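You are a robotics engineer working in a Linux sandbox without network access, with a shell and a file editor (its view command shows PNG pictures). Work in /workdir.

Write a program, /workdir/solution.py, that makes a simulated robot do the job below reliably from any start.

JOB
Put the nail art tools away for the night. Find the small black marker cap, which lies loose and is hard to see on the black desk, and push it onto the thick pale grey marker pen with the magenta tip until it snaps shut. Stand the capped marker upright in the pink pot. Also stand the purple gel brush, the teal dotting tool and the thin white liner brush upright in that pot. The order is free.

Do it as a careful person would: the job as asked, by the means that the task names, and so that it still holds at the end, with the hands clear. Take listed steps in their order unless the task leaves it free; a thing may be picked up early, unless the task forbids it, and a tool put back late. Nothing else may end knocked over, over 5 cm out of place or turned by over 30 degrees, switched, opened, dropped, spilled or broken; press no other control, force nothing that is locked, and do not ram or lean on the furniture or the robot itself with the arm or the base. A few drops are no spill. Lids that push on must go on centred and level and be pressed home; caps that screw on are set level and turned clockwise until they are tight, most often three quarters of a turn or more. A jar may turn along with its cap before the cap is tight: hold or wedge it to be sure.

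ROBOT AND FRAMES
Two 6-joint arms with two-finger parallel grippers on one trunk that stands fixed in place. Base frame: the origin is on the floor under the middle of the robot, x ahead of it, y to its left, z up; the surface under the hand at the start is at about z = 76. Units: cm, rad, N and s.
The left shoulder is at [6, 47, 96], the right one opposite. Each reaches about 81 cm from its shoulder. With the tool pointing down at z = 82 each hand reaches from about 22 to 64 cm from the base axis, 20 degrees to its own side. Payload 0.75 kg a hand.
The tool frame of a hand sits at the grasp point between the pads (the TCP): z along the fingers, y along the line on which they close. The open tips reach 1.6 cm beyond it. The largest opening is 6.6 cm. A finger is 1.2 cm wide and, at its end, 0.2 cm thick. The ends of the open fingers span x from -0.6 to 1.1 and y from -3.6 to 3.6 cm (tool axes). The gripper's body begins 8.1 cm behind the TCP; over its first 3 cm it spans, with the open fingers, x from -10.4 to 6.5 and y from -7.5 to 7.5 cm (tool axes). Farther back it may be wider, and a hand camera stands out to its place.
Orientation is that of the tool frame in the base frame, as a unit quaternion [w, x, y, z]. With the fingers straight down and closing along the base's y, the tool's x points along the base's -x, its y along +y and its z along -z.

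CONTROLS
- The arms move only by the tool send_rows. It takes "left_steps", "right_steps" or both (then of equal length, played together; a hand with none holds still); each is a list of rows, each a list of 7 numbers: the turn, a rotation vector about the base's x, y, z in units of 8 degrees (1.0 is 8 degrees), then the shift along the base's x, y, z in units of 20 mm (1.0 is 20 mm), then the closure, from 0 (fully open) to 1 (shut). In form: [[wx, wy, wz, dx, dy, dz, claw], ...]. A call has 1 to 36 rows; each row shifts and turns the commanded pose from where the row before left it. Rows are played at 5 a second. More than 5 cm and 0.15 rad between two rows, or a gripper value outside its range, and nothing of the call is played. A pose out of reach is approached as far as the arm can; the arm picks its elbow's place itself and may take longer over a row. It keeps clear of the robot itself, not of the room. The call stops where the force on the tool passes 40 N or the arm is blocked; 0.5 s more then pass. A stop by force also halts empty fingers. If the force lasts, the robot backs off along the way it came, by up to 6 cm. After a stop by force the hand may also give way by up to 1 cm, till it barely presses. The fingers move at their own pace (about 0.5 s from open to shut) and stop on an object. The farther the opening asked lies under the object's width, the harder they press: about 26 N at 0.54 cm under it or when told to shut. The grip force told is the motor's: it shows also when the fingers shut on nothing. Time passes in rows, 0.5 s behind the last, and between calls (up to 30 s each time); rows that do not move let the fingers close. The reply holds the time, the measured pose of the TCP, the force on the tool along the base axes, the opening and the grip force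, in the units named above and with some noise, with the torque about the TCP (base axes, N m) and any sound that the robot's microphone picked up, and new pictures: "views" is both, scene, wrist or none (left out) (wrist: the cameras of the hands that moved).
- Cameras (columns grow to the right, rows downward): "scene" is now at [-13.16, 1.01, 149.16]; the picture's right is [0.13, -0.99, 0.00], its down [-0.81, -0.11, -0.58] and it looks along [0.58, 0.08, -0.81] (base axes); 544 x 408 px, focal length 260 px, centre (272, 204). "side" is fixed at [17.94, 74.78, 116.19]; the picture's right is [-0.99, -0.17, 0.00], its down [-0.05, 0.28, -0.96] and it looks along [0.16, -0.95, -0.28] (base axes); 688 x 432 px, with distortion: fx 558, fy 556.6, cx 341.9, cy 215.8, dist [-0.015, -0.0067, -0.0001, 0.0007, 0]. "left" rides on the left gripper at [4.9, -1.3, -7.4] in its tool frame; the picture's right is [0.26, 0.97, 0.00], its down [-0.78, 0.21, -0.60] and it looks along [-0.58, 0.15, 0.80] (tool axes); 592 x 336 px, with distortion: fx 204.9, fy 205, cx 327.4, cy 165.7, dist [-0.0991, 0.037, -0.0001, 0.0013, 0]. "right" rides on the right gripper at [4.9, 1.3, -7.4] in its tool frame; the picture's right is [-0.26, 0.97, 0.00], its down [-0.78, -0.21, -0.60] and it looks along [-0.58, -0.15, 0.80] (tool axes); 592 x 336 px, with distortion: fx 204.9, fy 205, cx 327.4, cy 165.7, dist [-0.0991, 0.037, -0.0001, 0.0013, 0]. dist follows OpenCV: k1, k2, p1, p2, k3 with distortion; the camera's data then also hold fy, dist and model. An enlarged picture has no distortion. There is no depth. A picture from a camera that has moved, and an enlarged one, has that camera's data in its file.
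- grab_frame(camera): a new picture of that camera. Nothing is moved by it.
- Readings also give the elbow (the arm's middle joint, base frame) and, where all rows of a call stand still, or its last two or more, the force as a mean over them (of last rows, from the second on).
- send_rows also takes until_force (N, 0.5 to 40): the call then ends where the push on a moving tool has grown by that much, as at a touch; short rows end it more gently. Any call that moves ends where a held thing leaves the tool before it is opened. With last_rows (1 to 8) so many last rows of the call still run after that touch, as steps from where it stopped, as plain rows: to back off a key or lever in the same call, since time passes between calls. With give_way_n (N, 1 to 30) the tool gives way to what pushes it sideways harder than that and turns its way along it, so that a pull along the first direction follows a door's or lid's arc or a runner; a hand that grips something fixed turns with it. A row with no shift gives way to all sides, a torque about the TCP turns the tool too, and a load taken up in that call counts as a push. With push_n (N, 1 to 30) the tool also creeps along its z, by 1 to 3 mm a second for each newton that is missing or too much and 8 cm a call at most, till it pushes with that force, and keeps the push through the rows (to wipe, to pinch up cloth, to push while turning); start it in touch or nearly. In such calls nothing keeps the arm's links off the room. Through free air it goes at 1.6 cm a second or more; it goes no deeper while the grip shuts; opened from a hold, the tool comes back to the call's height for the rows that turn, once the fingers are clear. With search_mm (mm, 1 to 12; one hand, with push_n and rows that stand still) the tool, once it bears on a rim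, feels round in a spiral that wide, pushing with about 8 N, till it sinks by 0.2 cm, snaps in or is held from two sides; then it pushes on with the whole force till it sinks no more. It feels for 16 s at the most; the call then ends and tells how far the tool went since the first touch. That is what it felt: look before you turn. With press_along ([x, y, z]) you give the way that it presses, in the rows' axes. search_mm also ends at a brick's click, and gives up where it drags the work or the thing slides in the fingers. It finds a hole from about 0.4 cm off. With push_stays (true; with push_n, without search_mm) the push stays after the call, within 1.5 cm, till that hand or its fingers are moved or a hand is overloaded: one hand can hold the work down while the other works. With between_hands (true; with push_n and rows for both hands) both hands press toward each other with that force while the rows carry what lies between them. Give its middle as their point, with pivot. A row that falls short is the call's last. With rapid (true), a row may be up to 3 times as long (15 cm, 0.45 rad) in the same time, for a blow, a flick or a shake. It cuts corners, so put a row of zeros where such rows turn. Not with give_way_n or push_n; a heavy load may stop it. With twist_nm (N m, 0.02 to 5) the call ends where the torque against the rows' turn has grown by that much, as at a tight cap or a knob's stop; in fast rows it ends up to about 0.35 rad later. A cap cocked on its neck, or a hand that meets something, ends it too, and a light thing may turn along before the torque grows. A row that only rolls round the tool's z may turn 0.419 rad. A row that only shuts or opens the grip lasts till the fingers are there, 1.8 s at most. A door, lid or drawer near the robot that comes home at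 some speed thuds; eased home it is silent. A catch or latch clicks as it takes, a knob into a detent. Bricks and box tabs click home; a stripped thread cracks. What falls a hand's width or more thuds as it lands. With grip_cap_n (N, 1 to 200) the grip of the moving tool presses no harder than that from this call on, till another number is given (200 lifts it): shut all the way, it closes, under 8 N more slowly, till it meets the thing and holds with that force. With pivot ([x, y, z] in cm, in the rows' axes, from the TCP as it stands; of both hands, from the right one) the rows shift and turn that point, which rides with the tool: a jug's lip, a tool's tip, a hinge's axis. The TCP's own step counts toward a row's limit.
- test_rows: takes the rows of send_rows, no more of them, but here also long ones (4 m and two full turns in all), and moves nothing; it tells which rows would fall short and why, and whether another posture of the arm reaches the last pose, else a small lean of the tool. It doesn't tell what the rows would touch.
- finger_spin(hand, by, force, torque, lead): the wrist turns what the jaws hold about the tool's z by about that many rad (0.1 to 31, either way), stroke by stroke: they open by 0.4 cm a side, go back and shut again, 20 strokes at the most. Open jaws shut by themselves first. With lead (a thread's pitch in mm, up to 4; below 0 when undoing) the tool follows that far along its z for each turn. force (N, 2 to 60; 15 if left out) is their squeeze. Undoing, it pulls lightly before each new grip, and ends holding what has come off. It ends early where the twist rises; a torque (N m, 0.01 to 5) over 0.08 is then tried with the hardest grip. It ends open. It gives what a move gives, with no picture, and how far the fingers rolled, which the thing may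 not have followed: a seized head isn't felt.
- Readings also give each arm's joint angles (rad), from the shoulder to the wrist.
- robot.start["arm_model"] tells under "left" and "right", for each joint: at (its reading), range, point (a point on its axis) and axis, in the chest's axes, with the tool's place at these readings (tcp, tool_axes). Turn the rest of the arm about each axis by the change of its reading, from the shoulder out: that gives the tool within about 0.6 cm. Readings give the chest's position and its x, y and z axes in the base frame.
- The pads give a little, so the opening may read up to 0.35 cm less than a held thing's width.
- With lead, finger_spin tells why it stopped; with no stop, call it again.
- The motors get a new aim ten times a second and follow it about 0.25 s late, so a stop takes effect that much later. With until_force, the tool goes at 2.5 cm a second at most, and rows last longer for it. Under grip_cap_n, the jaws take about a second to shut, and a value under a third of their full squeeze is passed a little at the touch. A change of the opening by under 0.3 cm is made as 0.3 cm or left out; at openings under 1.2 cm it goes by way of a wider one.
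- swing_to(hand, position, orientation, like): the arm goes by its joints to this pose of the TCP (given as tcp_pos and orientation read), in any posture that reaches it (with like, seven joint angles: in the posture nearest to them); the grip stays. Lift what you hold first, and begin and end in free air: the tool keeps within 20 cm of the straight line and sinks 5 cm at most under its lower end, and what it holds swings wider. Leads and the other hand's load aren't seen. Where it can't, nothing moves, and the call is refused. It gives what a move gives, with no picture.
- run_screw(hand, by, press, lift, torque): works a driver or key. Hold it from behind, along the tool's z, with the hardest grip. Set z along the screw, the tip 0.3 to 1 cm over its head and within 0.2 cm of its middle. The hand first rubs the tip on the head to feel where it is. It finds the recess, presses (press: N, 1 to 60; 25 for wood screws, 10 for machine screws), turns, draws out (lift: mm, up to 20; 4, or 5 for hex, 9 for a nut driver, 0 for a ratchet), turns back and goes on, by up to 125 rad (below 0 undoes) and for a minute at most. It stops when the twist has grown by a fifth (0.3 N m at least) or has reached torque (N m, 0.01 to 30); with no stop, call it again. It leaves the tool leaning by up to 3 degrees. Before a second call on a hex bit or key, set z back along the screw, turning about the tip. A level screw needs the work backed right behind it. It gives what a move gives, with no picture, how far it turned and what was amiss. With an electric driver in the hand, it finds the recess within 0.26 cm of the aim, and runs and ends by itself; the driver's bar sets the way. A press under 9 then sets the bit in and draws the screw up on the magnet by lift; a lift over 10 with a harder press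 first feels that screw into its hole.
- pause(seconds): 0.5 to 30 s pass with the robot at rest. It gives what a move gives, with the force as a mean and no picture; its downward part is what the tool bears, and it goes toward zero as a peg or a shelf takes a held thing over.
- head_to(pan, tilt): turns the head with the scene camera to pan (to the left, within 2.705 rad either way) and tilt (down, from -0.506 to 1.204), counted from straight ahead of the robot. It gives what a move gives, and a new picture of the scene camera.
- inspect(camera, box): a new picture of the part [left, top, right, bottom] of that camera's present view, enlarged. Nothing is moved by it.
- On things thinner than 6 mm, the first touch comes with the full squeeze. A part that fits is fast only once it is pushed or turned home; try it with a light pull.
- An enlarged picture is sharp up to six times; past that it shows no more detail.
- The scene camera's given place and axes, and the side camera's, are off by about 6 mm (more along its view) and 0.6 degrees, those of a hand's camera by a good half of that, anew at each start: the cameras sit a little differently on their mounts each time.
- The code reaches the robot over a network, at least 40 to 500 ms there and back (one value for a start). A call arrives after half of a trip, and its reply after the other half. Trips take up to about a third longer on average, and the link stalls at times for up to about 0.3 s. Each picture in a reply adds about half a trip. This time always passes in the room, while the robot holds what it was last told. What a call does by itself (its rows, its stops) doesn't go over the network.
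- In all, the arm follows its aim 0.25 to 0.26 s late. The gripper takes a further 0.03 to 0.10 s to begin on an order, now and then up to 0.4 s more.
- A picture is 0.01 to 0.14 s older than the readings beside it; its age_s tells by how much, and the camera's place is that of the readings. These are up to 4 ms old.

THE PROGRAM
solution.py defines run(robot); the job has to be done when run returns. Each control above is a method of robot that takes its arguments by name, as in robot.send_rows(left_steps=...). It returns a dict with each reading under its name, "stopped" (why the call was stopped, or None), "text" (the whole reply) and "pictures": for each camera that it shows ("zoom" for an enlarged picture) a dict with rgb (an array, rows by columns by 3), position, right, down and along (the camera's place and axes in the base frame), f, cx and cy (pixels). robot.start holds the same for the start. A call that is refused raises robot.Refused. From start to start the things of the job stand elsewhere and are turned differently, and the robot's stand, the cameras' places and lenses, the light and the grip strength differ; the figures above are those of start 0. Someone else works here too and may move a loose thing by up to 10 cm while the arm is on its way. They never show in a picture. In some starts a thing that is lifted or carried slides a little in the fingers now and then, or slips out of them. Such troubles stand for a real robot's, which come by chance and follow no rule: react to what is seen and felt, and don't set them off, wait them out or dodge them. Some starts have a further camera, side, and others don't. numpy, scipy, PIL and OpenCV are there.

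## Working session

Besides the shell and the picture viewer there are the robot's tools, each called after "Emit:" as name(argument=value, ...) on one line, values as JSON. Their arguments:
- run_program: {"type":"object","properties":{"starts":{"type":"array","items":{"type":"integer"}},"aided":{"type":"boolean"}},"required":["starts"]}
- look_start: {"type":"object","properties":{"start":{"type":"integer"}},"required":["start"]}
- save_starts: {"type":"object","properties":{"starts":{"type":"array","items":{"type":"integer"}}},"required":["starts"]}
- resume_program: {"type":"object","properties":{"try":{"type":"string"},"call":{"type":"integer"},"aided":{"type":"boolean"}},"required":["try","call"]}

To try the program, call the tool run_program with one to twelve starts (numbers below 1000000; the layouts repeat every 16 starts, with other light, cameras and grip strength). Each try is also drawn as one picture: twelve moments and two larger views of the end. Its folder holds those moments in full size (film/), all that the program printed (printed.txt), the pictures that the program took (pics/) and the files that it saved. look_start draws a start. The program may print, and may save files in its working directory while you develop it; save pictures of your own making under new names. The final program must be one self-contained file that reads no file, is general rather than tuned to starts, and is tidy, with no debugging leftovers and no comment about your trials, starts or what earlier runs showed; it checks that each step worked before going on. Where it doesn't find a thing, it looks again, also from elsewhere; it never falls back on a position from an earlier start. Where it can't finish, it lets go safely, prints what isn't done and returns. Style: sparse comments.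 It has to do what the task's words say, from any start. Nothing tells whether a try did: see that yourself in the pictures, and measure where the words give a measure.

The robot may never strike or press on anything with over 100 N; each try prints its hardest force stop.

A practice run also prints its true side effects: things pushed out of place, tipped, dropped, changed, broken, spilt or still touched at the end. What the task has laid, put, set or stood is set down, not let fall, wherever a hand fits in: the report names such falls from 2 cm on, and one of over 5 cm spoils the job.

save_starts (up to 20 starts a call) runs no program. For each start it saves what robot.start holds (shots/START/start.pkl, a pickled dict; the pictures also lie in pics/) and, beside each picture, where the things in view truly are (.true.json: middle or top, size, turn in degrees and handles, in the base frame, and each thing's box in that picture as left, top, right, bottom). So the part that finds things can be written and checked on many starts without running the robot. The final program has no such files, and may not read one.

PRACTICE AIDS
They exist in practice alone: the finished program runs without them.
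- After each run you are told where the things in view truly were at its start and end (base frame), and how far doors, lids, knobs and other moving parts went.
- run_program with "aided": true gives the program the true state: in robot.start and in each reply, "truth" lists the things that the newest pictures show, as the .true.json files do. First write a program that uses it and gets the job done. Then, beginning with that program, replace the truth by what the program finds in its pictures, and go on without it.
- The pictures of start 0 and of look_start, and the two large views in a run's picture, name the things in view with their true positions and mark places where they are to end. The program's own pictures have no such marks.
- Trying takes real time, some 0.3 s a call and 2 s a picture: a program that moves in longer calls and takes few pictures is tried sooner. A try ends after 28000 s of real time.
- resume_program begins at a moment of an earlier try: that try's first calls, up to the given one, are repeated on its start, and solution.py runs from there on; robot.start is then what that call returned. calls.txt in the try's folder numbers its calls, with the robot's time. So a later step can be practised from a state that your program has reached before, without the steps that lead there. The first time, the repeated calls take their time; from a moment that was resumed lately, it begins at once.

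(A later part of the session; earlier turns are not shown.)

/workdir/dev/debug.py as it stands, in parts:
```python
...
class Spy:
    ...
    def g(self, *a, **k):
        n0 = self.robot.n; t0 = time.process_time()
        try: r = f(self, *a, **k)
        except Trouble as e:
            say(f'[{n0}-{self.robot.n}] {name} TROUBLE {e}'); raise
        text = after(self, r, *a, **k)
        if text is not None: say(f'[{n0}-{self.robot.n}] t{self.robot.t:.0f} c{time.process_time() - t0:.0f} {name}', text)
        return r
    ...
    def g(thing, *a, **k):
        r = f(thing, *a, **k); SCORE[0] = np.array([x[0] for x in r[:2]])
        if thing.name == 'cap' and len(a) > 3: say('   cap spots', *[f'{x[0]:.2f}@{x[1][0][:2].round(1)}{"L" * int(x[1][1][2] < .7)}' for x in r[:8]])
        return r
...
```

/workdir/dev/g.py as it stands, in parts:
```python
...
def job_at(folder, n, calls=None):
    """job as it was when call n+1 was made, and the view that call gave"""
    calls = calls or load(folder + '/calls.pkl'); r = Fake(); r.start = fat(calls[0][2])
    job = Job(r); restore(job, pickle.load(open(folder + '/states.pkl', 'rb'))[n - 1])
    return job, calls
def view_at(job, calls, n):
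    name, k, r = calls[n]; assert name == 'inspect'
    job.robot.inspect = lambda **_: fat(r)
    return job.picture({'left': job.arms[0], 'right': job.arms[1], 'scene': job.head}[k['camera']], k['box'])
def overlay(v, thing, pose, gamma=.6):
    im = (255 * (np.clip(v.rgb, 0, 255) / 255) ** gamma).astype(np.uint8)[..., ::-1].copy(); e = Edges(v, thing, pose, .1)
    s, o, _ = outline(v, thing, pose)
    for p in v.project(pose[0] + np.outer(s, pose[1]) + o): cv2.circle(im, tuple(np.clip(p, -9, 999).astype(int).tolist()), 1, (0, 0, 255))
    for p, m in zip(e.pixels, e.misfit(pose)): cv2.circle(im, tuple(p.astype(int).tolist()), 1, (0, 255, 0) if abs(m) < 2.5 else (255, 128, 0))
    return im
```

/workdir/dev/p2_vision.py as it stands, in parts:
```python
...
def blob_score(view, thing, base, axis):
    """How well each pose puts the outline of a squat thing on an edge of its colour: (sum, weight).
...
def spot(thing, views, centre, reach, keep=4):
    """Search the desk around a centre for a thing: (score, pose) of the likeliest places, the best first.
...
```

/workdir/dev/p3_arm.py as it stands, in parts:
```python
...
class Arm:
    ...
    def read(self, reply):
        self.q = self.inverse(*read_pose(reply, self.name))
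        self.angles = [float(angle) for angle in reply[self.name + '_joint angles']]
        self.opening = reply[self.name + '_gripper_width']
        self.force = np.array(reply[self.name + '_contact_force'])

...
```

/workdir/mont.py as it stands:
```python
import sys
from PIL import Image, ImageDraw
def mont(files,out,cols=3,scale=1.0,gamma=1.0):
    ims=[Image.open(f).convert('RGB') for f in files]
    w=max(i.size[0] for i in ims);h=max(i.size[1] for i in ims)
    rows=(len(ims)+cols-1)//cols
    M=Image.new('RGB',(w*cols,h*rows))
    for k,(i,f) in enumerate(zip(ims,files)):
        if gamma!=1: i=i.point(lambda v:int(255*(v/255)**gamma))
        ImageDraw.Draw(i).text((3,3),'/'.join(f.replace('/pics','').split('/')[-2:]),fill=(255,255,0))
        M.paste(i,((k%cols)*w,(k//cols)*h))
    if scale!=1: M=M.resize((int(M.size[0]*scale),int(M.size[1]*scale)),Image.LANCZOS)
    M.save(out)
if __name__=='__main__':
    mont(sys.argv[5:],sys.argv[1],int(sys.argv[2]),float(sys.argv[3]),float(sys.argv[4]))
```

```bash
cd /workdir && cat dev/p3_arm.py dev/p4_cal.py
```

```text
# ---------------------------------------------------------------- the robot's geometry and its errors

def camera_pose(picture):
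    axes = np.stack([picture['right'], picture['down'], picture['along']], 1)
    return np.array(picture['position'], float), Rotation.from_matrix(axes).as_matrix()


def read_pose(reply, side):
    w, x, y, z = reply[side + '_orientation']
    return np.array(reply[side + '_tcp_pos'], float), Rotation.from_quat([x, y, z, w]).as_matrix()


class Head:
    """The scene camera, kept still. Its error is a shift and a turn in its own axes."""

    name, SPREAD = 'scene', np.array([0.5, 0.5, 0.8, 0.01, 0.01, 0.01])

    def __init__(self, picture):
        self.lens, self.balance = picture, white_balance(picture['rgb'])
        self.error, self.doubt = np.zeros(len(self.SPREAD)), 0.3
        self.q = camera_pose(picture)

    def reading(self, picture):
        return camera_pose(picture)

    def placed(self, reading):
        position, axes = reading
        return position + axes @ self.error[:3], axes @ turn(self.error[3:])


class Lag:
    """How far each joint's command has to lead it: by a sag, and by a dead band along its way."""

    BAND = np.array([3.5, 18, 5.5, 1, 3, 2.5]) * 1e-3
    NOISE = np.array([2, 2.5, 3.5, 5, 5, 5]) * 1e-3

    def __init__(self):
        self.mean = np.c_[np.zeros(6), self.BAND]
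        self.cov = np.array([np.diag([0.02, 0.2 * band]) ** 2 for band in self.BAND])

    def lead(self, way):
        return self.mean[:, 0] + way * self.mean[:, 1]

    def learn(self, lead, moved, way):
        """A Kalman filter step for the joints that stand at an edge of their band."""
        self.cov[:, 0, 0] += (0.0015 + 0.04 * norm(moved)) ** 2
        edge = np.where(way, way, np.sign(moved) * (abs(moved) > 0.002))
        for k in np.flatnonzero(edge):
            row = np.array([1, edge[k]])
            gain = self.cov[k] @ row / (row @ self.cov[k] @ row + self.NOISE[k] ** 2)
            self.mean[k] += gain * (lead[k] - row @ self.mean[k])
            self.cov[k] -= np.outer(gain, row @ self.cov[k])
        self.mean[:, 1] = np.clip(self.mean[:, 1], 0.4 * self.BAND, 1.8 * self.BAND)


class Arm:
    """An arm with its gripper and camera. Its error holds the joints' offsets, a shift and a lean of the
    shoulder, and a shift and a turn of the camera's mount."""

    UPPER, FORE, HAND, BEND = 30.585, 30.0, 19.97, 0.19595
    SPREAD = np.array([0.04] * 6 + [0.6] * 3 + [0.006] * 2 + [0.3] * 3 + [0.006] * 3)
    GIVE = np.array([3.2, 4.2, 2.2, 1, 1, 1]) * 1e-3
    LOW = np.array([-0.8, -1.5, 0.8, -2.7, 0.33, -2.93])
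    HIGH = np.array([2.2, 1.12, 2.8, 2.7, 2.1, 2.93])

    def __init__(self, name, start):
        self.name, self.mirror = name, -1 if name == 'left' else 1
        self.shoulder = np.array([6.0, -47.0 * self.mirror, 96.0])
        self.error, self.doubt = np.zeros(len(self.SPREAD)), 0.6
        self.lens = start['pictures'][name]
        self.balance = white_balance(self.lens['rgb'])
        (position, rotation), (eye, axes) = read_pose(start, name), camera_pose(self.lens)
        self.mount = rotation.T @ (eye - position), rotation.T @ axes
        self.read(start)
        self.aim, self.lag, self.aim_known, self.claw = self.q, Lag(), True, 0.0
        self.load = self.hold = None
        inward = heading(1.15 * self.mirror)
        self.home = self.inverse(np.array([31, -33 * self.mirror, 101]), frame(0.25 * inward - Z, -inward))

    def read(self, reply):
        self.q = self.inverse(*read_pose(reply, self.name))
        self.angles = [float(angle) for angle in reply[self.name + '_joint angles']]
        self.opening = reply[self.name + '_gripper_width']
        self.force = np.array(reply[self.name + '_contact_force'])

    def chain(self, q):
        """Elbow, wrist and tool rotation for joint angles."""
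        waist = about_z(self.mirror * q[0])
        elbow = self.shoulder + waist @ about_y(q[1] + self.BEND)[:, 2] * self.UPPER
        forearm = waist @ about_y(q[1] + q[2])
        rotation = forearm @ about_z(self.mirror * q[3]) @ about_y(q[4]) @ about_z(self.mirror * q[5])
        return elbow, elbow + forearm[:, 2] * self.FORE, rotation

    def forward(self, q):
        _, wrist, rotation = self.chain(q)
        return wrist + rotation[:, 2] * self.HAND, rotation

    def inverse(self, position, rotation):
        wrist = position - rotation[:, 2] * self.HAND - self.shoulder
        cosine = (wrist @ wrist - self.UPPER ** 2 - self.FORE ** 2) / (2 * self.UPPER * self.FORE)
        bend = np.arccos(np.clip(cosine, -1, 1))
        lift = np.arctan2(norm(wrist[:2]), wrist[2]) - np.arctan2(self.FORE * np.sin(bend), self.UPPER + self.FORE * cosine)
        m = (about_z(bearing(wrist)) @ about_y(lift + bend)).T @ rotation
        return np.array([self.mirror * bearing(wrist), lift - self.BEND, bend + self.BEND, self.mirror * bearing(m[:, 2]),
                         np.arccos(np.clip(m[2, 2], -1, 1)), self.mirror * np.arctan2(m[2, 1], -m[2, 0])])

    def push(self, force):
        """The lead that the joints' commands need for the tool to push with a force."""
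        moves = np.array([self.forward(self.q + step)[0] for step in np.eye(6) * 0.01]) - self.forward(self.q)[0]
        return self.GIVE * (moves @ force)

    def lean(self):
        x, y = self.error[9:11]
        return about_y(y) @ np.roll(about_y(x), -1, (0, 1))

    def pose(self, q=None):
        """Where the tool truly is at these joint readings, or now."""
        position, rotation = self.forward((self.q if q is None else q) + self.error[:6])
        lean = self.lean()
        return self.shoulder + self.error[6:9] + lean @ (position - self.shoulder), lean @ rotation

    def joints(self, pose):
        """The joint readings at which the tool truly is at this pose."""
        back = self.lean().T
        return self.inverse(self.shoulder + back @ (pose[0] - self.shoulder - self.error[6:9]), back @ pose[1]) - self.error[:6]

    def strain(self, q):
        """A cost that grows towards the ends of the joints' useful ranges and is infinite beyond them."""
        slack = np.minimum(q - self.LOW, self.HIGH - q)
        return np.exp(-slack / [0.15, 0.15, 0.25, 0.15, 0.15, 0.15]).sum() if slack.min() > 0 else np.inf

    def reading(self, picture):
        eye, axes = camera_pose(picture)
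        rotation = axes @ self.mount[1].T
        return self.inverse(eye - rotation @ self.mount[0], rotation)

    def placed(self, q):
        position, rotation = self.pose(q)
        return position + rotation @ (self.mount[0] + self.error[11:14]), rotation @ turn(self.error[14:17]) @ self.mount[1]

    def parts(self, pose=None, opening=None):
        position, rotation = pose or self.pose()
        return position + hand_shape(round(self.opening if opening is None else opening, 1)) @ rotation.T

    def forearm(self):
        """The corners of a box around the forearm."""
        elbow, wrist, _ = self.chain(self.q + self.error[:6])
        return elbow + grid((-3.5, 3.5), (-3.5, 3.5), (-3, self.FORE + 3)) @ frame(wrist - elbow, Z).T

    def beads(self, pose=None, opening=None):
        """Spheres over the hand and along the forearm."""
        pose = pose or self.pose()
        parts = self.parts(pose, opening)
        shares = grid(*[span(0, 1, 0.25)] * 3)[:, None]
        weights = np.prod(np.where(grid([0, 1], [0, 1], [0, 1]), shares, 1 - shares), 2)
        points = np.concatenate([parts[:10].reshape(-1, 3), (weights @ parts[10:]).reshape(-1, 3)])
        forearm = np.linspace(*self.chain(self.joints(pose))[:2], 12)
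        return np.r_[np.c_[points, np.full(len(points), 0.2)], np.c_[forearm, np.full(12, 4.5)]]

    def carried(self, pose=None):
        """The pose of the load for a pose of the tool."""
        position, rotation = pose or self.pose()
        return position + rotation @ self.hold[0], rotation @ self.hold[1]

    def note_hold(self):
        self.hold = hold_of(self.pose(), self.load.pose)


def hold_of(tool, thing):
    """A thing's pose in the tool frame."""
    return (thing[0] - tool[0]) @ tool[1], thing[1] @ tool[1]


def tool_pose(hold, thing, pointing):
    """The tool's pose that puts a held thing at a pose, turned about its axis so that the fingers point some way."""
    across = Z if abs(hold[1][2]) < 0.85 else -X
    rotation = frame(thing[1], pointing) @ frame(hold[1], across).T
    return thing[0] - rotation @ hold[0], rotation


def shifted(pose, shift):
    return pose[0] + shift, pose[1]


def raised(pose, height):
    return shifted(pose, Z * height)


def backed(pose, distance):
    return shifted(pose, -distance * pose[1][:, 2])


def stand_gap(points):
    return np.maximum(points[..., 0] - STAND_EDGE, points[..., 2] - STAND_TOP).min()


def headroom(points):
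    """Least distance from the desk, the things along its back and sides, and the robot's stand."""
    x, y, z = points.reshape(-1, 3).T
    floor = DESK + np.clip((x - 53) * 0.5, 0, 2) + np.clip((x - 62) * 4, 0, 30) + np.clip((abs(y) - 38) * 1.5, 0, 13)
    return min((z - floor).min(), stand_gap(points))


def bead_gap(a, b):
    return (norm(a[:, None, :3] - b[:, :3]) - a[:, 3:] - b[:, 3]).min()


def hand_gap(pose, opening, beads):
    """Least distance from a hand to the spheres, or of its body to the room."""
    shape = hand_shape(round(opening, 1))
    local = (beads[:, :3] - pose[0]) @ pose[1]
    near = norm(local + 8 * Z) < 20
    outside = np.maximum(np.maximum(shape.min(1) - local[near, None], local[near, None] - shape.max(1)), 0)
    parts = pose[0] + shape @ pose[1].T
    return min((norm(outside) - beads[near, 3:]).min(initial=6), headroom(parts[10:]), stand_gap(parts[:10]))


def crowding(gap, least=0.25):
    return 3 * np.exp(-gap / 0.7) if gap > least else np.inf


# ---------------------------------------------------------------- calibration

def floating(thing):
    """Poses near those on the desk, with a free height and pitch besides."""
    def family(x):
        base, axis = thing.lying(x[..., :3])
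        return base + Z * (x[..., 3:4] - x[..., 4:5] * thing.body / 2), unit(axis + Z * x[..., 4:5])
    return family


def sight_rod(view, rod, doubt):
    """Edges of a lying rod in a view whose camera may be off by some centimetres, or None."""
    _, x = rod.on_desk()
    family = floating(rod)
    steps = span(-doubt, doubt, 0.3)
    trials = grid(span(-doubt, doubt, 0.6), steps, span(-0.06, 0.06, 0.2 / doubt) * doubt, [0], [0])
    trials[:, :2] = trials[:, :2] @ about_z(x[2])[:2, :2].T
    spread = np.array([0.4, 0.4, 0.04, 0.4 * doubt, 0.02 * doubt])
    score, x = search(rod, [view], family, trials + np.r_[x, 0, 0], spread, keep=2)[0]
    if score < 0.35:
        return None
    x, share = fit(rod, [view], family, x, spread)
    return Edges(view, rod, family(x), 0.08) if share > 0.4 else None


def adjust(sightings, blur=1.0):
    """Fit the errors of the cameras and the places of the things on the desk to all sightings together."""
    cameras = list({e.view.camera: None for e in sightings})
    views = list({e.view: None for e in sightings})
    places = {e.thing: e.thing.on_desk() for e in sightings}
    spreads = [c.SPREAD for c in cameras] + [np.array([3, 3, 0.3])[:len(x)] for _, x in places.values()]
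    cuts, spread = np.cumsum([len(s) for s in spreads])[:-1], np.concatenate(spreads)

    def residuals(z):
        parts = np.split(z * spread, cuts)
        for camera, error in zip(cameras, parts):
            camera.error = error
        for (thing, (family, x)), shift in zip(places.items(), parts[len(cameras):]):
            thing.pose = family(x + shift)
        for view in views:
            view.place()
        return np.concatenate([soften(e.misfit(e.thing.pose) / blur) for e in sightings] + [z])

    z = np.zeros(len(spread))
    z[:cuts[len(cameras) - 1]] = np.concatenate([c.error / c.SPREAD for c in cameras])
    residuals(least_squares(residuals, z, max_nfev=15, ftol=1e-4).x)
```

```bash
cd /workdir && cat dev/p5_rig.py dev/g.py; ls runs/019_start17 runs/019_start17/pics | head -100
```

```text
# ---------------------------------------------------------------- moving and looking

def row_poses(arm, aims, pace):
    """Tool poses along a line through joint space, as far apart as rows at this pace allow."""
    fine = np.concatenate([np.linspace(a, b, int(abs(b - a).max() / 0.008) + 2)[1:] for a, b in zip(aims, aims[1:])])
    kept, before = [arm.forward(aims[0])], None
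    last = aims[0]
    for q in fine:
        pose = arm.forward(q)
        cosine = (np.trace(pose[1] @ kept[-1][1].T) - 1) / 2
        if before and (norm(pose[0] - kept[-1][0]) > pace or cosine < np.cos(0.13) or abs(q - last).max() > 0.2):
            kept.append(before)
            last = q
        before = pose
    return kept + [before]


class Rig:
    """The robot and what is known of the things on the desk."""

    STILL = np.array([1.5, 1.5, 2, 4, 4, 8]) * 1e-3

    def __init__(self, robot):
        self.robot = robot
        self.arms = [Arm(side, robot.start) for side in SIDES]
        self.head, self.heard = None, ''
        self.things = make_things()
        self.marker, self.cap, self.pot = (self.things[name] for name in ('marker', 'cap', 'pot'))
        self.rods = [thing for thing in self.things.values() if thing.is_rod]

    def other(self, arm):
        return self.arms[arm is self.arms[0]]

    def call(self, control, **arguments):
        reply = getattr(self.robot, control)(**arguments)
        self.heard += ''.join(line for line in reply['text'].splitlines() if line.startswith('heard'))
        for arm in self.arms if control != 'inspect' else ():
            arm.read(reply)
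        return reply

    def command(self, arm, aims, pace=3.0, rest=1):
        """Move an arm's commanded pose through joint angles; tell whether it was stopped on the way."""
        poses = row_poses(arm, [arm.aim, *aims], pace)
        rows = [np.r_[turn_between(a[1], b[1]) / np.radians(8), (b[0] - a[0]) / 2, arm.claw].tolist()
                for a, b in zip(poses, poses[1:])] + [[0.0] * 6 + [arm.claw]] * rest
        for first in range(0, len(rows), 36):
            reply = self.call('send_rows', **{arm.name + '_steps': rows[first:first + 36]})
            stopped = reply['stopped'] or 'out of reach' in reply['text']
            if stopped:
                break
        stopped = stopped or abs(aims[-1] - arm.q).max() > 0.25
        arm.aim = aims[-1]
        if stopped:
            arm.aim, arm.lag, arm.aim_known = arm.q, Lag(), False
        self.check_loads()
        return stopped

    def check_loads(self):
        for arm in self.arms:
            if arm.load:
                thing = arm.load
                thing.pose = arm.carried()
                if arm.opening < 0.25:
                    arm.load, thing.state = None, 'lost'
                    raise Trouble(f'the {thing.name} slipped out')

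    def drive(self, arm, path, free=True, **options):
        """Send an arm along joint readings, each with the lead that sag and friction take up."""
        start, last, way, aims = arm.q, arm.q, np.zeros(6), []
        for q in path:
            moves = abs(q - last) > self.STILL
            way, last = np.where(moves, np.sign(q - last), way), np.where(moves, q, last)
            aims += [point + arm.lag.lead(way) for point in ([q] if aims else [start, q])]
        if self.command(arm, aims, **options):
            raise Trouble(f'the {arm.name} hand was stopped')
        if free:
            arm.lag.learn(arm.aim - arm.q, arm.q - start, way)

    def settle(self, arm, pose, tolerance):
        """Correct an arm until its tool is within a tolerance of a pose, or as near as its joints allow."""
        target = arm.joints(pose)
        for tries_left in range(7, -1, -1):
            position, rotation = arm.pose()
            miss = max(norm(position - pose[0]), 5 * norm(turn_between(rotation, pose[1])))
            if miss < tolerance or miss > 4 or not tries_left or (abs(target - arm.q) < self.STILL).all():
                break
            self.drive(arm, [target])
        if miss > tolerance + 0.4:
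            raise Trouble(f'the {arm.name} hand is held up')

    def line(self, arm, pose):
        """Joint readings along the straight way to a pose."""
        position, rotation = arm.pose()
        swing = turn_between(rotation, pose[1])
        count = int(norm(pose[0] - position) / 1.5 + norm(swing) / 0.1) + 1
        path = [arm.joints((position + (pose[0] - position) * t, turn(swing * t) @ rotation))
                for t in np.arange(1, count + 1) / count]
        if abs(np.diff([arm.q] + path, axis=0)).max() > 0.6:
            raise Trouble(f'the {arm.name} hand cannot go straight there')
        return path

    def slide(self, arm, pose, tolerance=None, pace=1.2):
        self.drive(arm, self.line(arm, pose), pace=pace)
        if tolerance:
            self.settle(arm, pose, tolerance)

    def obstacles(self, arm=None, skip=()):
        """Spheres over the things that lie or stand about, and over the other arm and its load."""
        beads = [thing.beads() for thing in self.things.values() if thing.state in ('loose', 'potted') and thing not in skip]
        if arm:
            other = self.other(arm)
            beads += [other.beads()] + ([other.load.beads()] if other.load and other.load not in skip else [])
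        return np.concatenate(beads + [[[0, 0, 0, 1.0]]])

    def room(self, arm, q, beads):
        """Least clearance of a hand, its forearm and its load at these joint readings."""
        pose = arm.pose(q)
        forearm = np.c_[np.linspace(*arm.chain(q)[:2], 4)[2:], [4.5, 4.5]]
        gaps = [hand_gap(pose, arm.opening, beads), bead_gap(forearm, beads), arm.parts(pose)[:2, :, 2].min() - DESK]
        if arm.load:
            load = arm.load.beads(arm.carried(pose))
            gaps += [bead_gap(load, beads), headroom(load[:, :3])]
        return min(gaps)

    def route(self, arm, target):
        """Joint readings that lead to a target with room to spare, higher up where the direct way has none."""
        beads = self.obstacles(arm)
        first, last = self.room(arm, arm.q, beads), self.room(arm, target, beads)
        (start, _), (end, _) = poses = arm.pose(), arm.pose(target)
        ways = [[]]
        for rise, inward in itertools.product((5, 10, 16), (0, 7)):
            lifted = [shifted(pose, Z * max(min(start[2], end[2]) + rise - pose[0][2], 1)
                              + unit((arm.shoulder - pose[0]) * [1, 1, 0]) * inward) for pose in poses]
            corners = [q for q in map(arm.joints, lifted) if np.isfinite(arm.strain(q))]
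            ways += [corners, corners[:1] + [arm.home] + corners[1:]]
        best = -np.inf, None
        for way in sorted(ways, key=lambda way: any(q is arm.home for q in way)):
            corners = [arm.q] + way + [target]
            spare = np.inf
            for q in np.concatenate([np.linspace(a, b, int(abs(b - a).max() / 0.09) + 3)[1:] for a, b in zip(corners, corners[1:])]):
                position = arm.pose(q)[0]
                needed = min(3, first - 0.3 + 0.2 * abs(q - arm.q).max() / 0.09, last - 0.3 + 0.25 * norm(position - end))
                spare = min(spare, self.room(arm, q, beads) - needed)
                if spare < best[0]:
                    break
            best = max(best, (spare, corners[1:]), key=lambda item: item[0])
            if spare > 0:
                break
        if best[0] < -1.5:
            raise Trouble(f'the {arm.name} hand has no free way')
        return best[1]

    def travel(self, arm, pose, tolerance=0.5):
        self.drive(arm, self.route(arm, arm.joints(pose)))
        self.settle(arm, pose, tolerance)

    def park(self, arm):
        if abs(arm.q - arm.home).max() > 0.15:
            self.drive(arm, self.route(arm, arm.home))
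        if not arm.aim_known:
            position, rotation = arm.forward(arm.home)
            orientation = np.roll(Rotation.from_matrix(rotation).as_quat(), 1)
            self.call('swing_to', hand=arm.name, position=position.tolist(), orientation=orientation.tolist(), like=arm.angles)
            arm.aim, arm.lag, arm.aim_known = arm.home, Lag(), True

    def park_both(self):
        for arm in self.arms:
            self.park(arm)

    def grip(self, arm, opening):
        arm.claw = float(np.clip(1 - opening / FULL_OPENING, 0, 1))
        self.command(arm, [arm.q + arm.lag.lead(0)], rest=4)

    def look(self, camera, points, margin):
        """An enlarged picture of the points and a margin around them."""
        eye, axes = camera.placed(camera.q)
        local = (np.atleast_2d(points) - eye) @ axes
        depth, lens = np.maximum(local[:, 2:], 2), camera.lens
        rays = local[:, :2] / depth
        square, (k1, k2) = np.minimum(dot(rays, rays), 3)[:, None], lens.get('dist', (0, 0))[:2]
        pixels = [lens['cx'], lens['cy']] + lens['f'] * rays * (1 + k1 * square + k2 * square ** 2)
        full, pad = np.array(lens['rgb'].shape[1::-1]), margin * lens['f'] / depth
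        low, high = np.clip((pixels - pad).min(0), 0, full), np.clip((pixels + pad).max(0), 0, full)
        size = full * max(((high - low) / full).max(), 1 / 6)
        corner = np.clip((low + high - size) / 2, 0, full - size)
        return self.picture(camera, np.r_[corner, corner + size])

    def picture(self, camera, box):
        picture = self.call('inspect', camera=camera.name, box=[int(v) for v in box])['pictures']['zoom']
        blocks = np.concatenate([arm.parts()[:10] if arm is camera else [*arm.parts(), arm.forearm()] for arm in self.arms])
        return View(picture, camera, blocks, self.pot if self.pot.state == 'loose' else None)


import sys, pickle, numpy as np
sys.path.insert(0,'/workdir/dev'); from calls import load
np.set_printoptions(precision=2, suppress=True, linewidth=220)
exec(''.join(open(f'/workdir/dev/{p}.py').read() for p in('p1_core','p2_vision','p3_arm','p4_cal','p5_rig','p6_find','p7_job','state')))
def fat(r): return dict(r, pictures={k: dict(p, rgb=cv2.imdecode(p['rgb'], 1)) for k, p in r.get('pictures', {}).items()})
class Fake:
    class Refused(Exception): pass
def job_at(folder, n, calls=None):
    """job as it was when call n+1 was made, and the view that call gave"""
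    calls = calls or load(folder + '/calls.pkl'); r = Fake(); r.start = fat(calls[0][2])
    job = Job(r); restore(job, pickle.load(open(folder + '/states.pkl', 'rb'))[n - 1])
    return job, calls
def view_at(job, calls, n):
    name, k, r = calls[n]; assert name == 'inspect'
    job.robot.inspect = lambda **_: fat(r)
    return job.picture({'left': job.arms[0], 'right': job.arms[1], 'scene': job.head}[k['camera']], k['box'])
def overlay(v, thing, pose, gamma=.6):
    im = (255 * (np.clip(v.rgb, 0, 255) / 255) ** gamma).astype(np.uint8)[..., ::-1].copy(); e = Edges(v, thing, pose, .1)
    s, o, _ = outline(v, thing, pose)
    for p in v.project(pose[0] + np.outer(s, pose[1]) + o): cv2.circle(im, tuple(np.clip(p, -9, 999).astype(int).tolist()), 1, (0, 0, 255))
    for p, m in zip(e.pixels, e.misfit(pose)): cv2.circle(im, tuple(p.astype(int).tolist()), 1, (0, 255, 0) if abs(m) < 2.5 else (255, 128, 0))
    return im
runs/019_start17:
calls.pkl
calls.txt
dev.txt
film
film.png
fit_004_001_pot_scene.jpg
fit_004_002_mar_scene.jpg
fit_004_003_gel_scene.jpg
fit_004_004_dot_scene.jpg
fit_004_005_lin_scene.jpg
fit_037_006_pot_scene.jpg
fit_054_007_cap_left.jpg
fit_054_008_cap_left.jpg
fit_056_009_pot_scene.jpg
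fit_057_010_pot_scene.jpg
fit_058_011_pot_scene.jpg
fit_062_012_gel_left.jpg
fit_065_013_gel_left.jpg
fit_074_014_gel_left.jpg
fit_074_015_gel_right.jpg
fit_074_016_gel_scene.jpg
fit_074_017_pot_right.jpg
fit_074_018_pot_scene.jpg
fit_080_019_pot_right.jpg
fit_080_020_pot_scene.jpg
fit_087_021_pot_left.jpg
fit_087_022_pot_right.jpg
fit_087_023_pot_scene.jpg
fit_087_024_gel_left.jpg
fit_087_025_gel_right.jpg
fit_087_026_gel_scene.jpg
fit_088_027_pot_scene.jpg
fit_092_028_dot_right.jpg
fit_095_029_dot_right.jpg
fit_099_030_pot_scene.jpg
fit_099_031_dot_scene.jpg
fit_103_032_dot_right.jpg
fit_106_033_dot_right.jpg
fit_113_034_dot_right.jpg
fit_113_035_dot_left.jpg
fit_113_036_dot_scene.jpg
fit_113_037_pot_left.jpg
fit_113_038_pot_scene.jpg
fit_119_039_pot_left.jpg
fit_119_040_pot_scene.jpg
fit_126_041_pot_left.jpg
fit_126_042_pot_right.jpg
fit_126_043_pot_scene.jpg
fit_126_044_gel_left.jpg
fit_126_045_gel_right.jpg
fit_126_046_gel_scene.jpg
fit_126_047_dot_left.jpg
fit_126_048_dot_right.jpg
fit_126_049_dot_scene.jpg
fit_127_050_pot_scene.jpg
fit_131_051_lin_left.jpg
fit_134_052_lin_left.jpg
fit_141_053_lin_left.jpg
fit_141_054_lin_right.jpg
fit_141_055_lin_scene.jpg
fit_141_056_pot_right.jpg
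fit_141_057_pot_scene.jpg
fit_146_058_pot_right.jpg
fit_146_059_pot_scene.jpg
fit_153_060_pot_left.jpg
fit_153_061_pot_right.jpg
fit_153_062_pot_scene.jpg
fit_153_063_gel_left.jpg
fit_153_064_gel_right.jpg
fit_153_065_gel_scene.jpg
fit_153_066_dot_left.jpg
fit_153_067_dot_right.jpg
fit_153_068_dot_scene.jpg
fit_161_069_pot_scene.jpg
fit_162_070_pot_scene.jpg
fit_163_071_pot_scene.jpg
fit_164_072_pot_scene.jpg
fit_165_073_pot_scene.jpg
fit_166_074_pot_scene.jpg
pics
printed.txt
solution.py
states.pkl

runs/019_start17/pics:
000_left.json
000_left.png
000_right.json
000_right.png
000_scene.json
000_scene.png
000_side.json
000_side.png
004_scene.json
004_scene.png
005_zoom.json
005_zoom.png
008_zoom.json
008_zoom.png
```

```bash
cd /workdir && R=runs/019_start17; sed -n 36,56p $R/calls.txt | cut -c1-150; python3 mont.py v/m.png 3 0.7 0.6 $R/pics/038_zoom.png $R/pics/039_zoom.png $R/pics/040_zoom.png $R/pics/041_zoom.png $R/pics/04[3-9]_zoom.png $R/pics/05[0-4]_zoom.png $R/fit_054_007_cap_left.jpg $R/fit_054_008_cap_left.jpg; ls $R/pics | sed -n 30,80p | grep png | tr '\n' ' '
```

```text
36 110.0 s send_rows
37 112.1 s inspect
38 113.0 s inspect
39 113.6 s inspect
40 114.2 s inspect
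41 114.8 s inspect
42 124.0 s send_rows
43 124.4 s inspect
44 129.1 s send_rows
45 129.4 s inspect
46 135.3 s send_rows
47 135.6 s inspect
48 141.0 s send_rows
49 141.4 s inspect
50 145.3 s send_rows
51 152.5 s send_rows
52 152.8 s inspect
53 155.9 s send_rows
54 156.3 s inspect
55 162.2 s send_rows
56 162.5 s inspect
032_zoom.png 035_zoom.png 038_zoom.png 042_zoom.png 045_zoom.png 048_zoom.png 051_zoom.png 052_zoom.png 053_zoom.png 054_zoom.png 055_zoom.png 058_zoom.png 060_zoom.png 063_zoom.png 065_zoom.png 069_zoom.png 072_zoom.png 074_zoom.png 075_zoom.png 076_zoom.png 082_zoom.png 085_zoom.png 094_zoom.png 095_zoom.png 096_zoom.png 102_zoom.png Traceback (most recent call last):
  File "/workdir/mont.py", line 15, in <module>
    mont(sys.argv[5:],sys.argv[1],int(sys.argv[2]),float(sys.argv[3]),float(sys.argv[4]))
    ~~~~^^^^^^^^^^^^^^^^^^^^^^^^^^^^^^^^^^^^^^^^^^^^^^^^^^^^^^^^^^^^^^^^^^^^^^^^^^^^^^^^^
  File "/workdir/mont.py", line 4, in mont
    ims=[Image.open(f).convert('RGB') for f in files]
         ~~~~~~~~~~^^^
    fp = builtins.open(filename, "rb")
FileNotFoundError: [Errno 2] No such file or directory: 'runs/019_start17/pics/039_zoom.png'
```

```bash
cd /workdir && R=runs/019_start17; python3 mont.py v/m.png 3 0.8 0.6 $R/pics/05[2-5]_zoom.png $R/pics/058_zoom.png $R/pics/06[035]_zoom.png $R/pics/069_zoom.png $R/pics/072_zoom.png $R/fit_054_007_cap_left.jpg $R/fit_054_008_cap_left.jpg
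```

```text
(no output)
```

View /workdir/v/m.png

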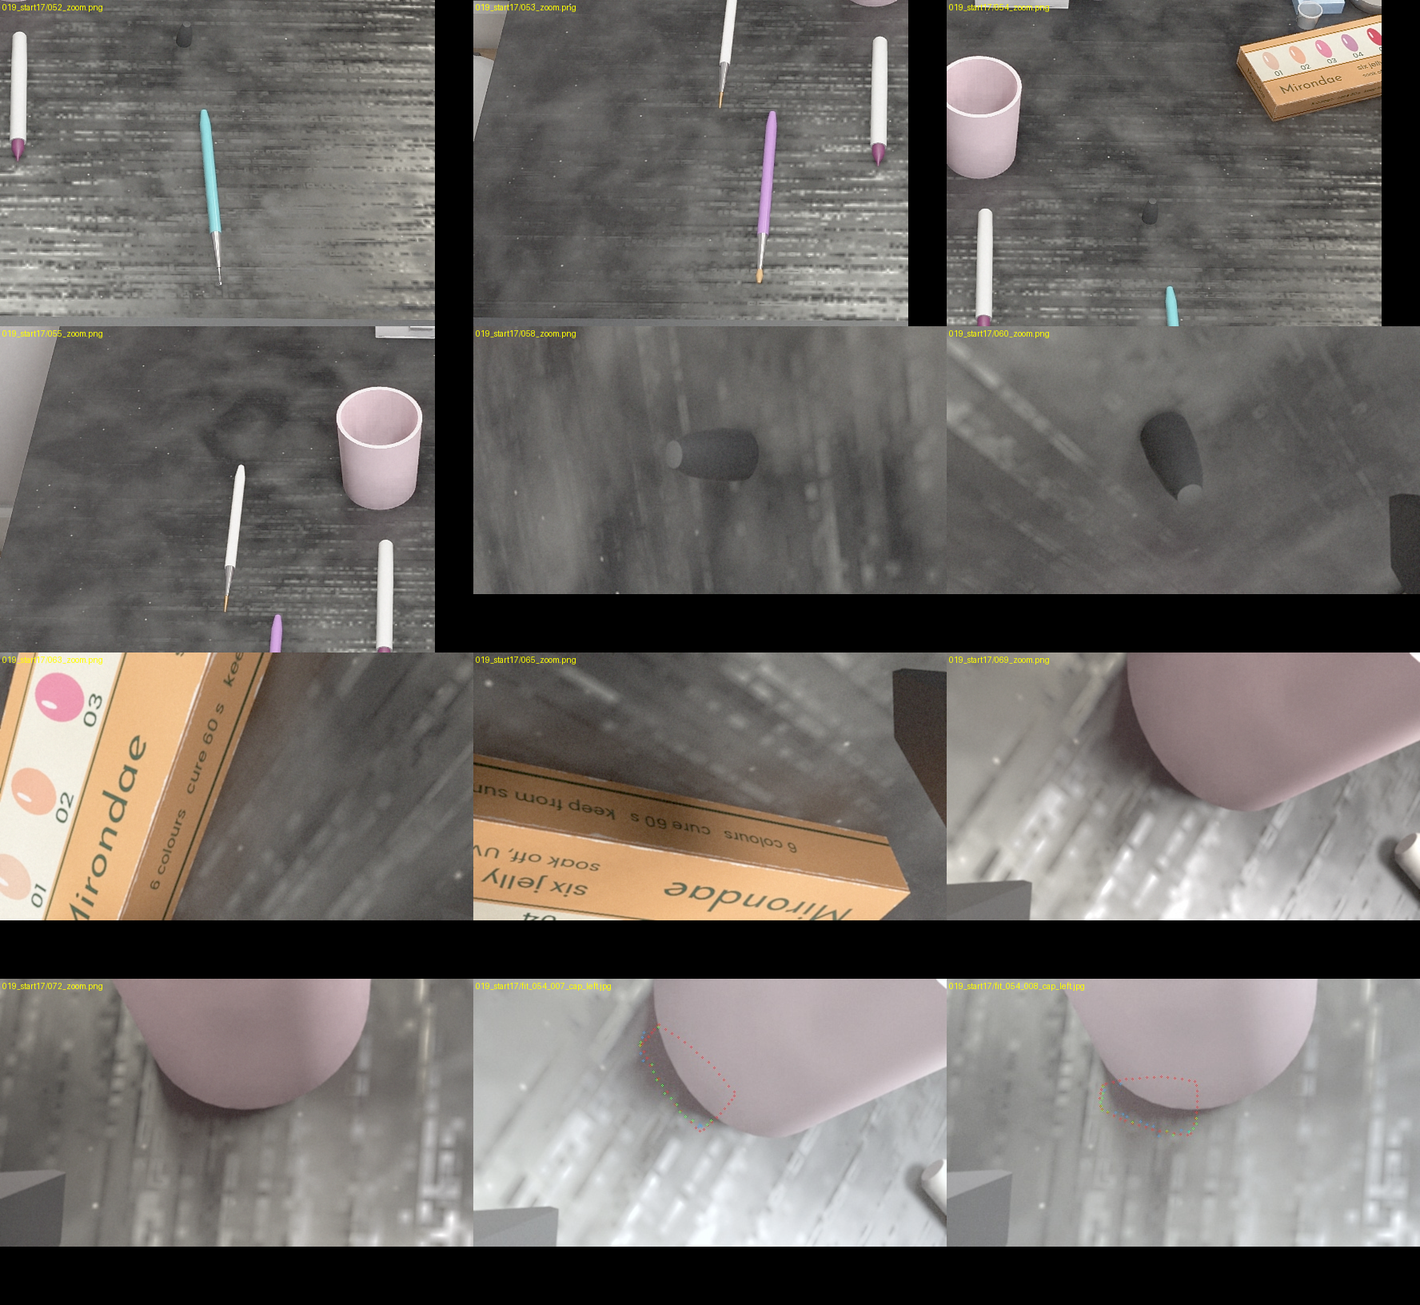

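```bash
cd /workdir && cat dev/state.py | head -50; cat > /tmp/a.py <<'E'
exec(open('/workdir/dev/g.py').read())
F='runs/019_start17'
job,calls=job_at(F,43)
v1=view_at(job,calls,43)
job,calls=job_at(F,45,calls); v2=view_at(job,calls,45); v1.camera=v2.camera
cap=job.cap
for vs in ([v1],[v2],[v1,v2]):
    r=spot(cap,vs,np.array([44.5,-12.5]),2.5)
    print([(round(s,2),p[0],p[1]) for s,p in r[:3]])
s,p=spot(cap,[v1,v2],np.array([44.5,-12.5]),2.5)[0]
cv2.imwrite('v/a.png',np.hstack([overlay(v,cap,p) for v in (v1,v2)]))
for v in (v1,v2):
    print(v.eye, blob_score(v,cap,p[0][None],p[1][None]))
E
timeout 100 python3 /tmp/a.py
```

```text
# ================= development only: state of the job between calls
import copy
def job_state(job):
    def plain(o, skip=()): return {k: copy.deepcopy(v) for k, v in vars(o).items() if k not in skip}
    return dict(arms=[dict(plain(a, ('lens', 'lag', 'load')), lag=plain(a.lag), load=a.load and a.load.name) for a in job.arms],
                head=job.head and dict(plain(job.head, ('lens',)), lens={k: v for k, v in job.head.lens.items() if k != 'rgb'}, shape=job.head.lens['rgb'].shape),
                things={k: plain(t) for k, t in job.things.items()}, calibrated=job.calibrated)
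def restore(job, state):
    for k, t in job.things.items(): vars(t).update(state['things'][k])
    for a, s in zip(job.arms, state['arms']):
        s = dict(s); vars(a.lag).update(s.pop('lag')); load = s.pop('load'); vars(a).update(s); a.load = load and job.things[load]
    h = dict(state['head']); h['lens'] = dict(h['lens'], rgb=np.zeros(h.pop('shape'), np.uint8))
    job.head = Head.__new__(Head); vars(job.head).update(h); job.calibrated = state['calibrated']
[(np.float64(0.77), array([ 44.  , -12.63,  76.61]), array([0.53, 0.85, 0.  ])), (np.float64(0.7), array([ 44.3 , -12.23,  76.  ]), array([0., 0., 1.])), (np.float64(0.62), array([ 42.73, -11.19,  76.61]), array([ 0.72, -0.69,  0.  ]))]
[(np.float64(0.96), array([ 44.6, -12.6,  76. ]), array([0., 0., 1.])), (np.float64(0.75), array([ 44.14, -13.5 ,  76.61]), array([0.39, 0.92, 0.  ])), (np.float64(0.75), array([ 44.78, -11.85,  76.61]), array([-0.33, -0.94,  0.  ]))]
[(np.float64(0.48), array([ 44.61, -12.44,  76.  ]), array([0., 0., 1.])), (np.float64(0.46), array([ 44.5 , -13.02,  76.61]), array([0.23, 0.97, 0.  ])), (np.float64(0.44), array([ 43.85, -12.3 ,  76.61]), array([0.99, 0.16, 0.  ]))]
[31.94 -9.36 88.91] (array([-0.21], dtype=float32), array([22]))
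[ 41.55 -23.9   89.48] (array([21.8], dtype=float32), array([22]))
```

View /workdir/v/a.png

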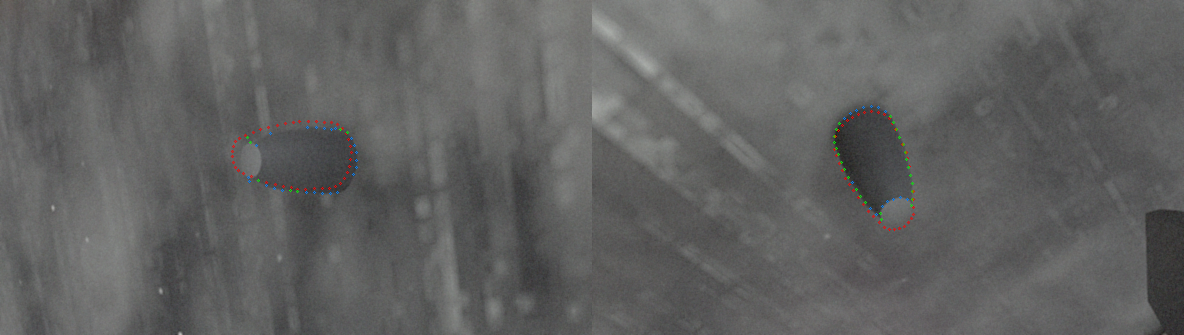

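```bash
cd /workdir && cat dev/debug.py | head -120; cat dev/expbase.py; ls runs | tr '\n' ' '; df -h /workdir | tail -1
```

```text
# ================= development only
import pickle, time, traceback, os
np.set_printoptions(precision=2, suppress=True, linewidth=200)
NAMES = {'marker': 'marker pen', 'cap': 'marker cap', 'pot': 'brush pot'}
LOG, TRUTH, OUT, REC = [], {}, open('dev.txt', 'w'), open('calls.pkl', 'wb')
JOB, STATES, _init = [], {}, Scout.__init__
def keep_job(s, r): _init(s, r); JOB.append(s)
Scout.__init__ = keep_job
def say(*a):
    print(*a, file=OUT, flush=True)
def slim(r):
    r = dict(r)
    r['pictures'] = {k: dict(p, rgb=cv2.imencode('.png', p['rgb'])[1]) for k, p in r.get('pictures', {}).items()}
    return r
class Spy:
    def __init__(s, robot):
        s.r, s.start, s.n, s.t, s.Refused = robot, robot.start, 0, 0, robot.Refused
        for t in robot.start.get('truth', []): TRUTH[t['name']] = t
        pickle.dump(('start', {}, slim(robot.start)), REC)
    def __getattr__(s, name):
        def f(**k):
            if JOB and JOB[0].head: STATES[s.n] = job_state(JOB[0])
            r = getattr(s.r, name)(**k); s.n += 1; s.t = r.get('time', s.t)
            pickle.dump((name, k, slim(r)), REC); REC.flush()
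            for t in r.get('truth', []): TRUTH[t['name']] = t
            if r.get('stopped'): say('  STOP', s.n, r['stopped'])
            if 'out of reach' in r.get('text', ''): say('  STOP', s.n, [l for l in r['text'].split('\n') if 'out of reach' in l])
            for l in r.get('text', '').split('\n'):
                if 'sound' in l.lower() or 'hear' in l.lower(): say('  SOUND', s.n, l)
            if s.n > 1500: raise SystemExit('too many calls')
            return r
        return f
def wrap(cls, name, after):
    f = getattr(cls, name)
    def g(self, *a, **k):
        n0 = self.robot.n; t0 = time.process_time()
        try: r = f(self, *a, **k)
        except Trouble as e:
            say(f'[{n0}-{self.robot.n}] {name} TROUBLE {e}'); raise
        text = after(self, r, *a, **k)
        if text is not None: say(f'[{n0}-{self.robot.n}] t{self.robot.t:.0f} c{time.process_time() - t0:.0f} {name}', text)
        return r
    setattr(cls, name, g)
def off(th):
    t = TRUTH.get(NAMES.get(th.name, th.name))
    return f"{th.name} {th.at(th.length / 2)} ax {th.axis}" + (f" d {th.at(th.length / 2) - t['centre']} tilt {t.get('tilt')}" if t else '')
def miss(arm, pose):
    p, R = arm.pose(); return f'{arm.name[0]} dp {p - pose[0]} dr {norm(turn_between(R, pose[1])):.3f} F {arm.force.round().astype(int)}'
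wrap(Rig, 'settle', lambda s, r, arm, pose, tol: f'tol {tol} ' + miss(arm, pose))
wrap(Rig, 'grip', lambda s, r, arm, o: f'{arm.name} {o} -> {arm.opening}' if o == 0 else None)
wrap(Scout, 'locate', lambda s, r, th, *a, **k: f'{r} {SCORE[0]} ' + (off(th) if r else th.name))
wrap(Scout, 'locate_in_pot', lambda s, r, th, views: [[draw(v, th, th.pose) for v in views if r], f'{r} {SCORE[0]} ' + (off(th) + f' butt {(th.base - s.pot.base)[:2]} lean {np.degrees(np.arccos(th.axis[2])):.0f}' if r else th.name)][1])
wrap(Scout, 'calibrate', lambda s, r: '\n'.join([''] + [f'{a.name} {np.degrees(a.error[:6])} {a.error[6:9]} {a.error[11:14]}' for a in s.arms] + [off(t) for t in s.rods if t.base is not None]))
wrap(Scout, 'find_cap', lambda s, r: off(s.cap))
wrap(Job, 'take', lambda s, r, arm, th, g: f'{arm.name} {off(th)} grasp {np.array(g.args[1:])} hold {arm.hold[0]} {arm.hold[1]}')
wrap(Job, 'check_hold', lambda s, r, arm, *a: f'{r:.2f} {off(arm.load)} hold {arm.hold[0]} {arm.hold[1]}')
wrap(Job, 'plan_capping', lambda s, r: f'{len(r)} ' + (f'cost {r[0][0]:.1f} {r[0][1].name} foot {r[0][3]} point {r[0][4]} pick {np.array(r[0][5].args[1:])}' if r else ''))
wrap(Job, 'sight_seat', lambda s, r, arm: f'{r - s.marker.at(s.marker.body)} {off(s.cap)}')
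def true_gap():
    c, m = TRUTH.get('marker cap'), TRUTH.get('marker pen')
    return f"true {np.array(c['centre']) - m['centre'] - [0, 0, 5.3]} tilt {c['tilt']} {m['tilt']}" if c and m else ''
wrap(Job, 'sight_mouth', lambda s, r, arm, seat: f'{r is not seat} {s.cap.base - r} F {arm.force.round()} w {arm.opening} {true_gap()}')
wrap(Job, 'start_cap', lambda s, r, arm, p: '')
wrap(Job, 'press', lambda s, r, arm, home: f'{r} {miss(arm, home)} w {arm.opening}')
wrap(Job, 'neck_shows', lambda s, r: f'{r}')
wrap(Job, 'put_down', lambda s, r, arm: arm.name)
wrap(Job, 'let_go', lambda s, r, arm, st: f'{arm.name} {st}')
wrap(Job, 'slots', lambda s, r, arm, rod, hold: f'{arm.name} {len(r)} ' + (f'cost {r[0][0]:.1f} point {r[0][1][1][:, 2]} axis {r[0][1][1] @ hold[1]}' if r else ''))
_command = Rig.command
def command(s, arm, aims, pace=3.0, rest=1):
    try: return _command(s, arm, aims, pace, rest)
    finally:
        if pace == .3 and rest == 2: say('   push', s.robot.n, arm.pose()[0], arm.force, arm.opening, true_gap())
Rig.command = command
SCORE = [None]
def scored(f):
    def g(thing, *a, **k):
        r = f(thing, *a, **k); SCORE[0] = np.array([x[0] for x in r[:2]])
        if thing.name == 'cap' and len(a) > 3: say('   cap spots', *[f'{x[0]:.2f}@{x[1][0][:2].round(1)}{"L" * int(x[1][1][2] < .7)}' for x in r[:8]])
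        return r
    return g
spot, spot_in_pot = scored(spot), scored(spot_in_pot)
_fit = fit
def fit(thing, views, family, start, spread, *a, **k):
    x, share = _fit(thing, views, family, start, spread, *a, **k)
    if len(x) != 5 or len(views) > 1:
        if share < .6 or len(x) == 5: say(f'    fit {thing.name} share {share:.2f} x {x if len(x) == 5 else x - start}', *[(v.drift * 1e3).round() for v in k.get('drifting', ())])
        if len(x) != 5 or not np.any(start):
            for v in views[:3]: draw(v, thing, family(x))
    return x, share
def draw(v, thing, pose):
    im = (255 * (np.clip(v.rgb, 0, 255) / 255) ** .6).astype(np.uint8)[..., ::-1].copy(); e = Edges(v, thing, pose, .1)
    s, o, _ = outline(v, thing, pose)
    for p in v.project(pose[0] + np.outer(s, pose[1]) + o): cv2.circle(im, tuple(np.clip(p, -9, 999).astype(int).tolist()), 1, (0, 0, 255))
    for p, m in zip(e.pixels, e.misfit(pose)): cv2.circle(im, tuple(p.astype(int).tolist()), 1, (0, 255, 0) if abs(m) < 2.5 else (255, 128, 0))
    LOG.append(0); cv2.imwrite(f'fit_{SPY.n:03d}_{len(LOG):03d}_{thing.name[:3]}_{v.camera.name}.jpg', im)
_run = run
def run(robot):
    global SPY
    SPY = Spy(robot)
    try: _run(SPY)
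    except Exception: say(traceback.format_exc()); print('EXCEPTION')
    pickle.dump(STATES, open('states.pkl', 'wb'))
    say('calls', SPY.n, 'time', SPY.t, 'cpu', time.process_time())


# ================= development only: experiments from a saved state
def resumed(robot, folder, call):
    with open(folder + '/calls.pkl', 'rb') as f: start = pickle.load(f)[2]
    start['pictures'] = {k: dict(p, rgb=cv2.imdecode(p['rgb'], 1)) for k, p in start['pictures'].items()}
    robot.start = start
    job = Job(robot); restore(job, pickle.load(open(folder + '/states.pkl', 'rb'))[call])
    return job
def tr(name): t = TRUTH[NAMES.get(name, name)]; return np.array(t['centre']), t['tilt']
def show(job, arm, tag, home):
    p, R = arm.pose(); (c, ct), (m, mt) = tr('cap'), tr('marker')
    say(tag, job.robot.n, 'dp', p - home[0], 'dr', (turn_between(home[1], R) * 1e3).round(), 'F', arm.force.round(), 'w', arm.opening, 'cap-m', c - m - [0, 0, 5.3], ct, 'm', m, mt, 'lead', ((arm.aim - arm.q) * 1e3).round(), job.heard)
def jac(arm, q):
    p, R = arm.forward(q); return np.array([np.r_[(arm.forward(q + d)[0] - p) / 100, turn_between(R, arm.forward(q + d)[1])] / 1e-5 for d in np.eye(6) * 1e-5]).T
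def snaps(job):
    pts = job.marker.at(np.array([9, 14]))
    return [job.look(c, pts, 1.2) for c in job.arms]
002_start0 003_start0 003_start5 003_start6 004_start2 004_start6 005_start1 005_start10 005_start11 005_start12 005_start13 005_start14 005_start15 005_start3 005_start4 005_start7 005_start8 005_start9 006_start11 006_start12 006_start3 006_start8 006_start9 007_start0 007_start3 008_start0 008_start11 009_start0 009_start11 010_start11 011_start11 012_start11 013_start11 014_start11 015_start11 016_start11 017_start16 017_start24 017_start27 018_start11 019_start17 019_start18 019_start19 019_start20 019_start21 019_start22 /dev/vda        252G  3.2G   79G   4% /
```

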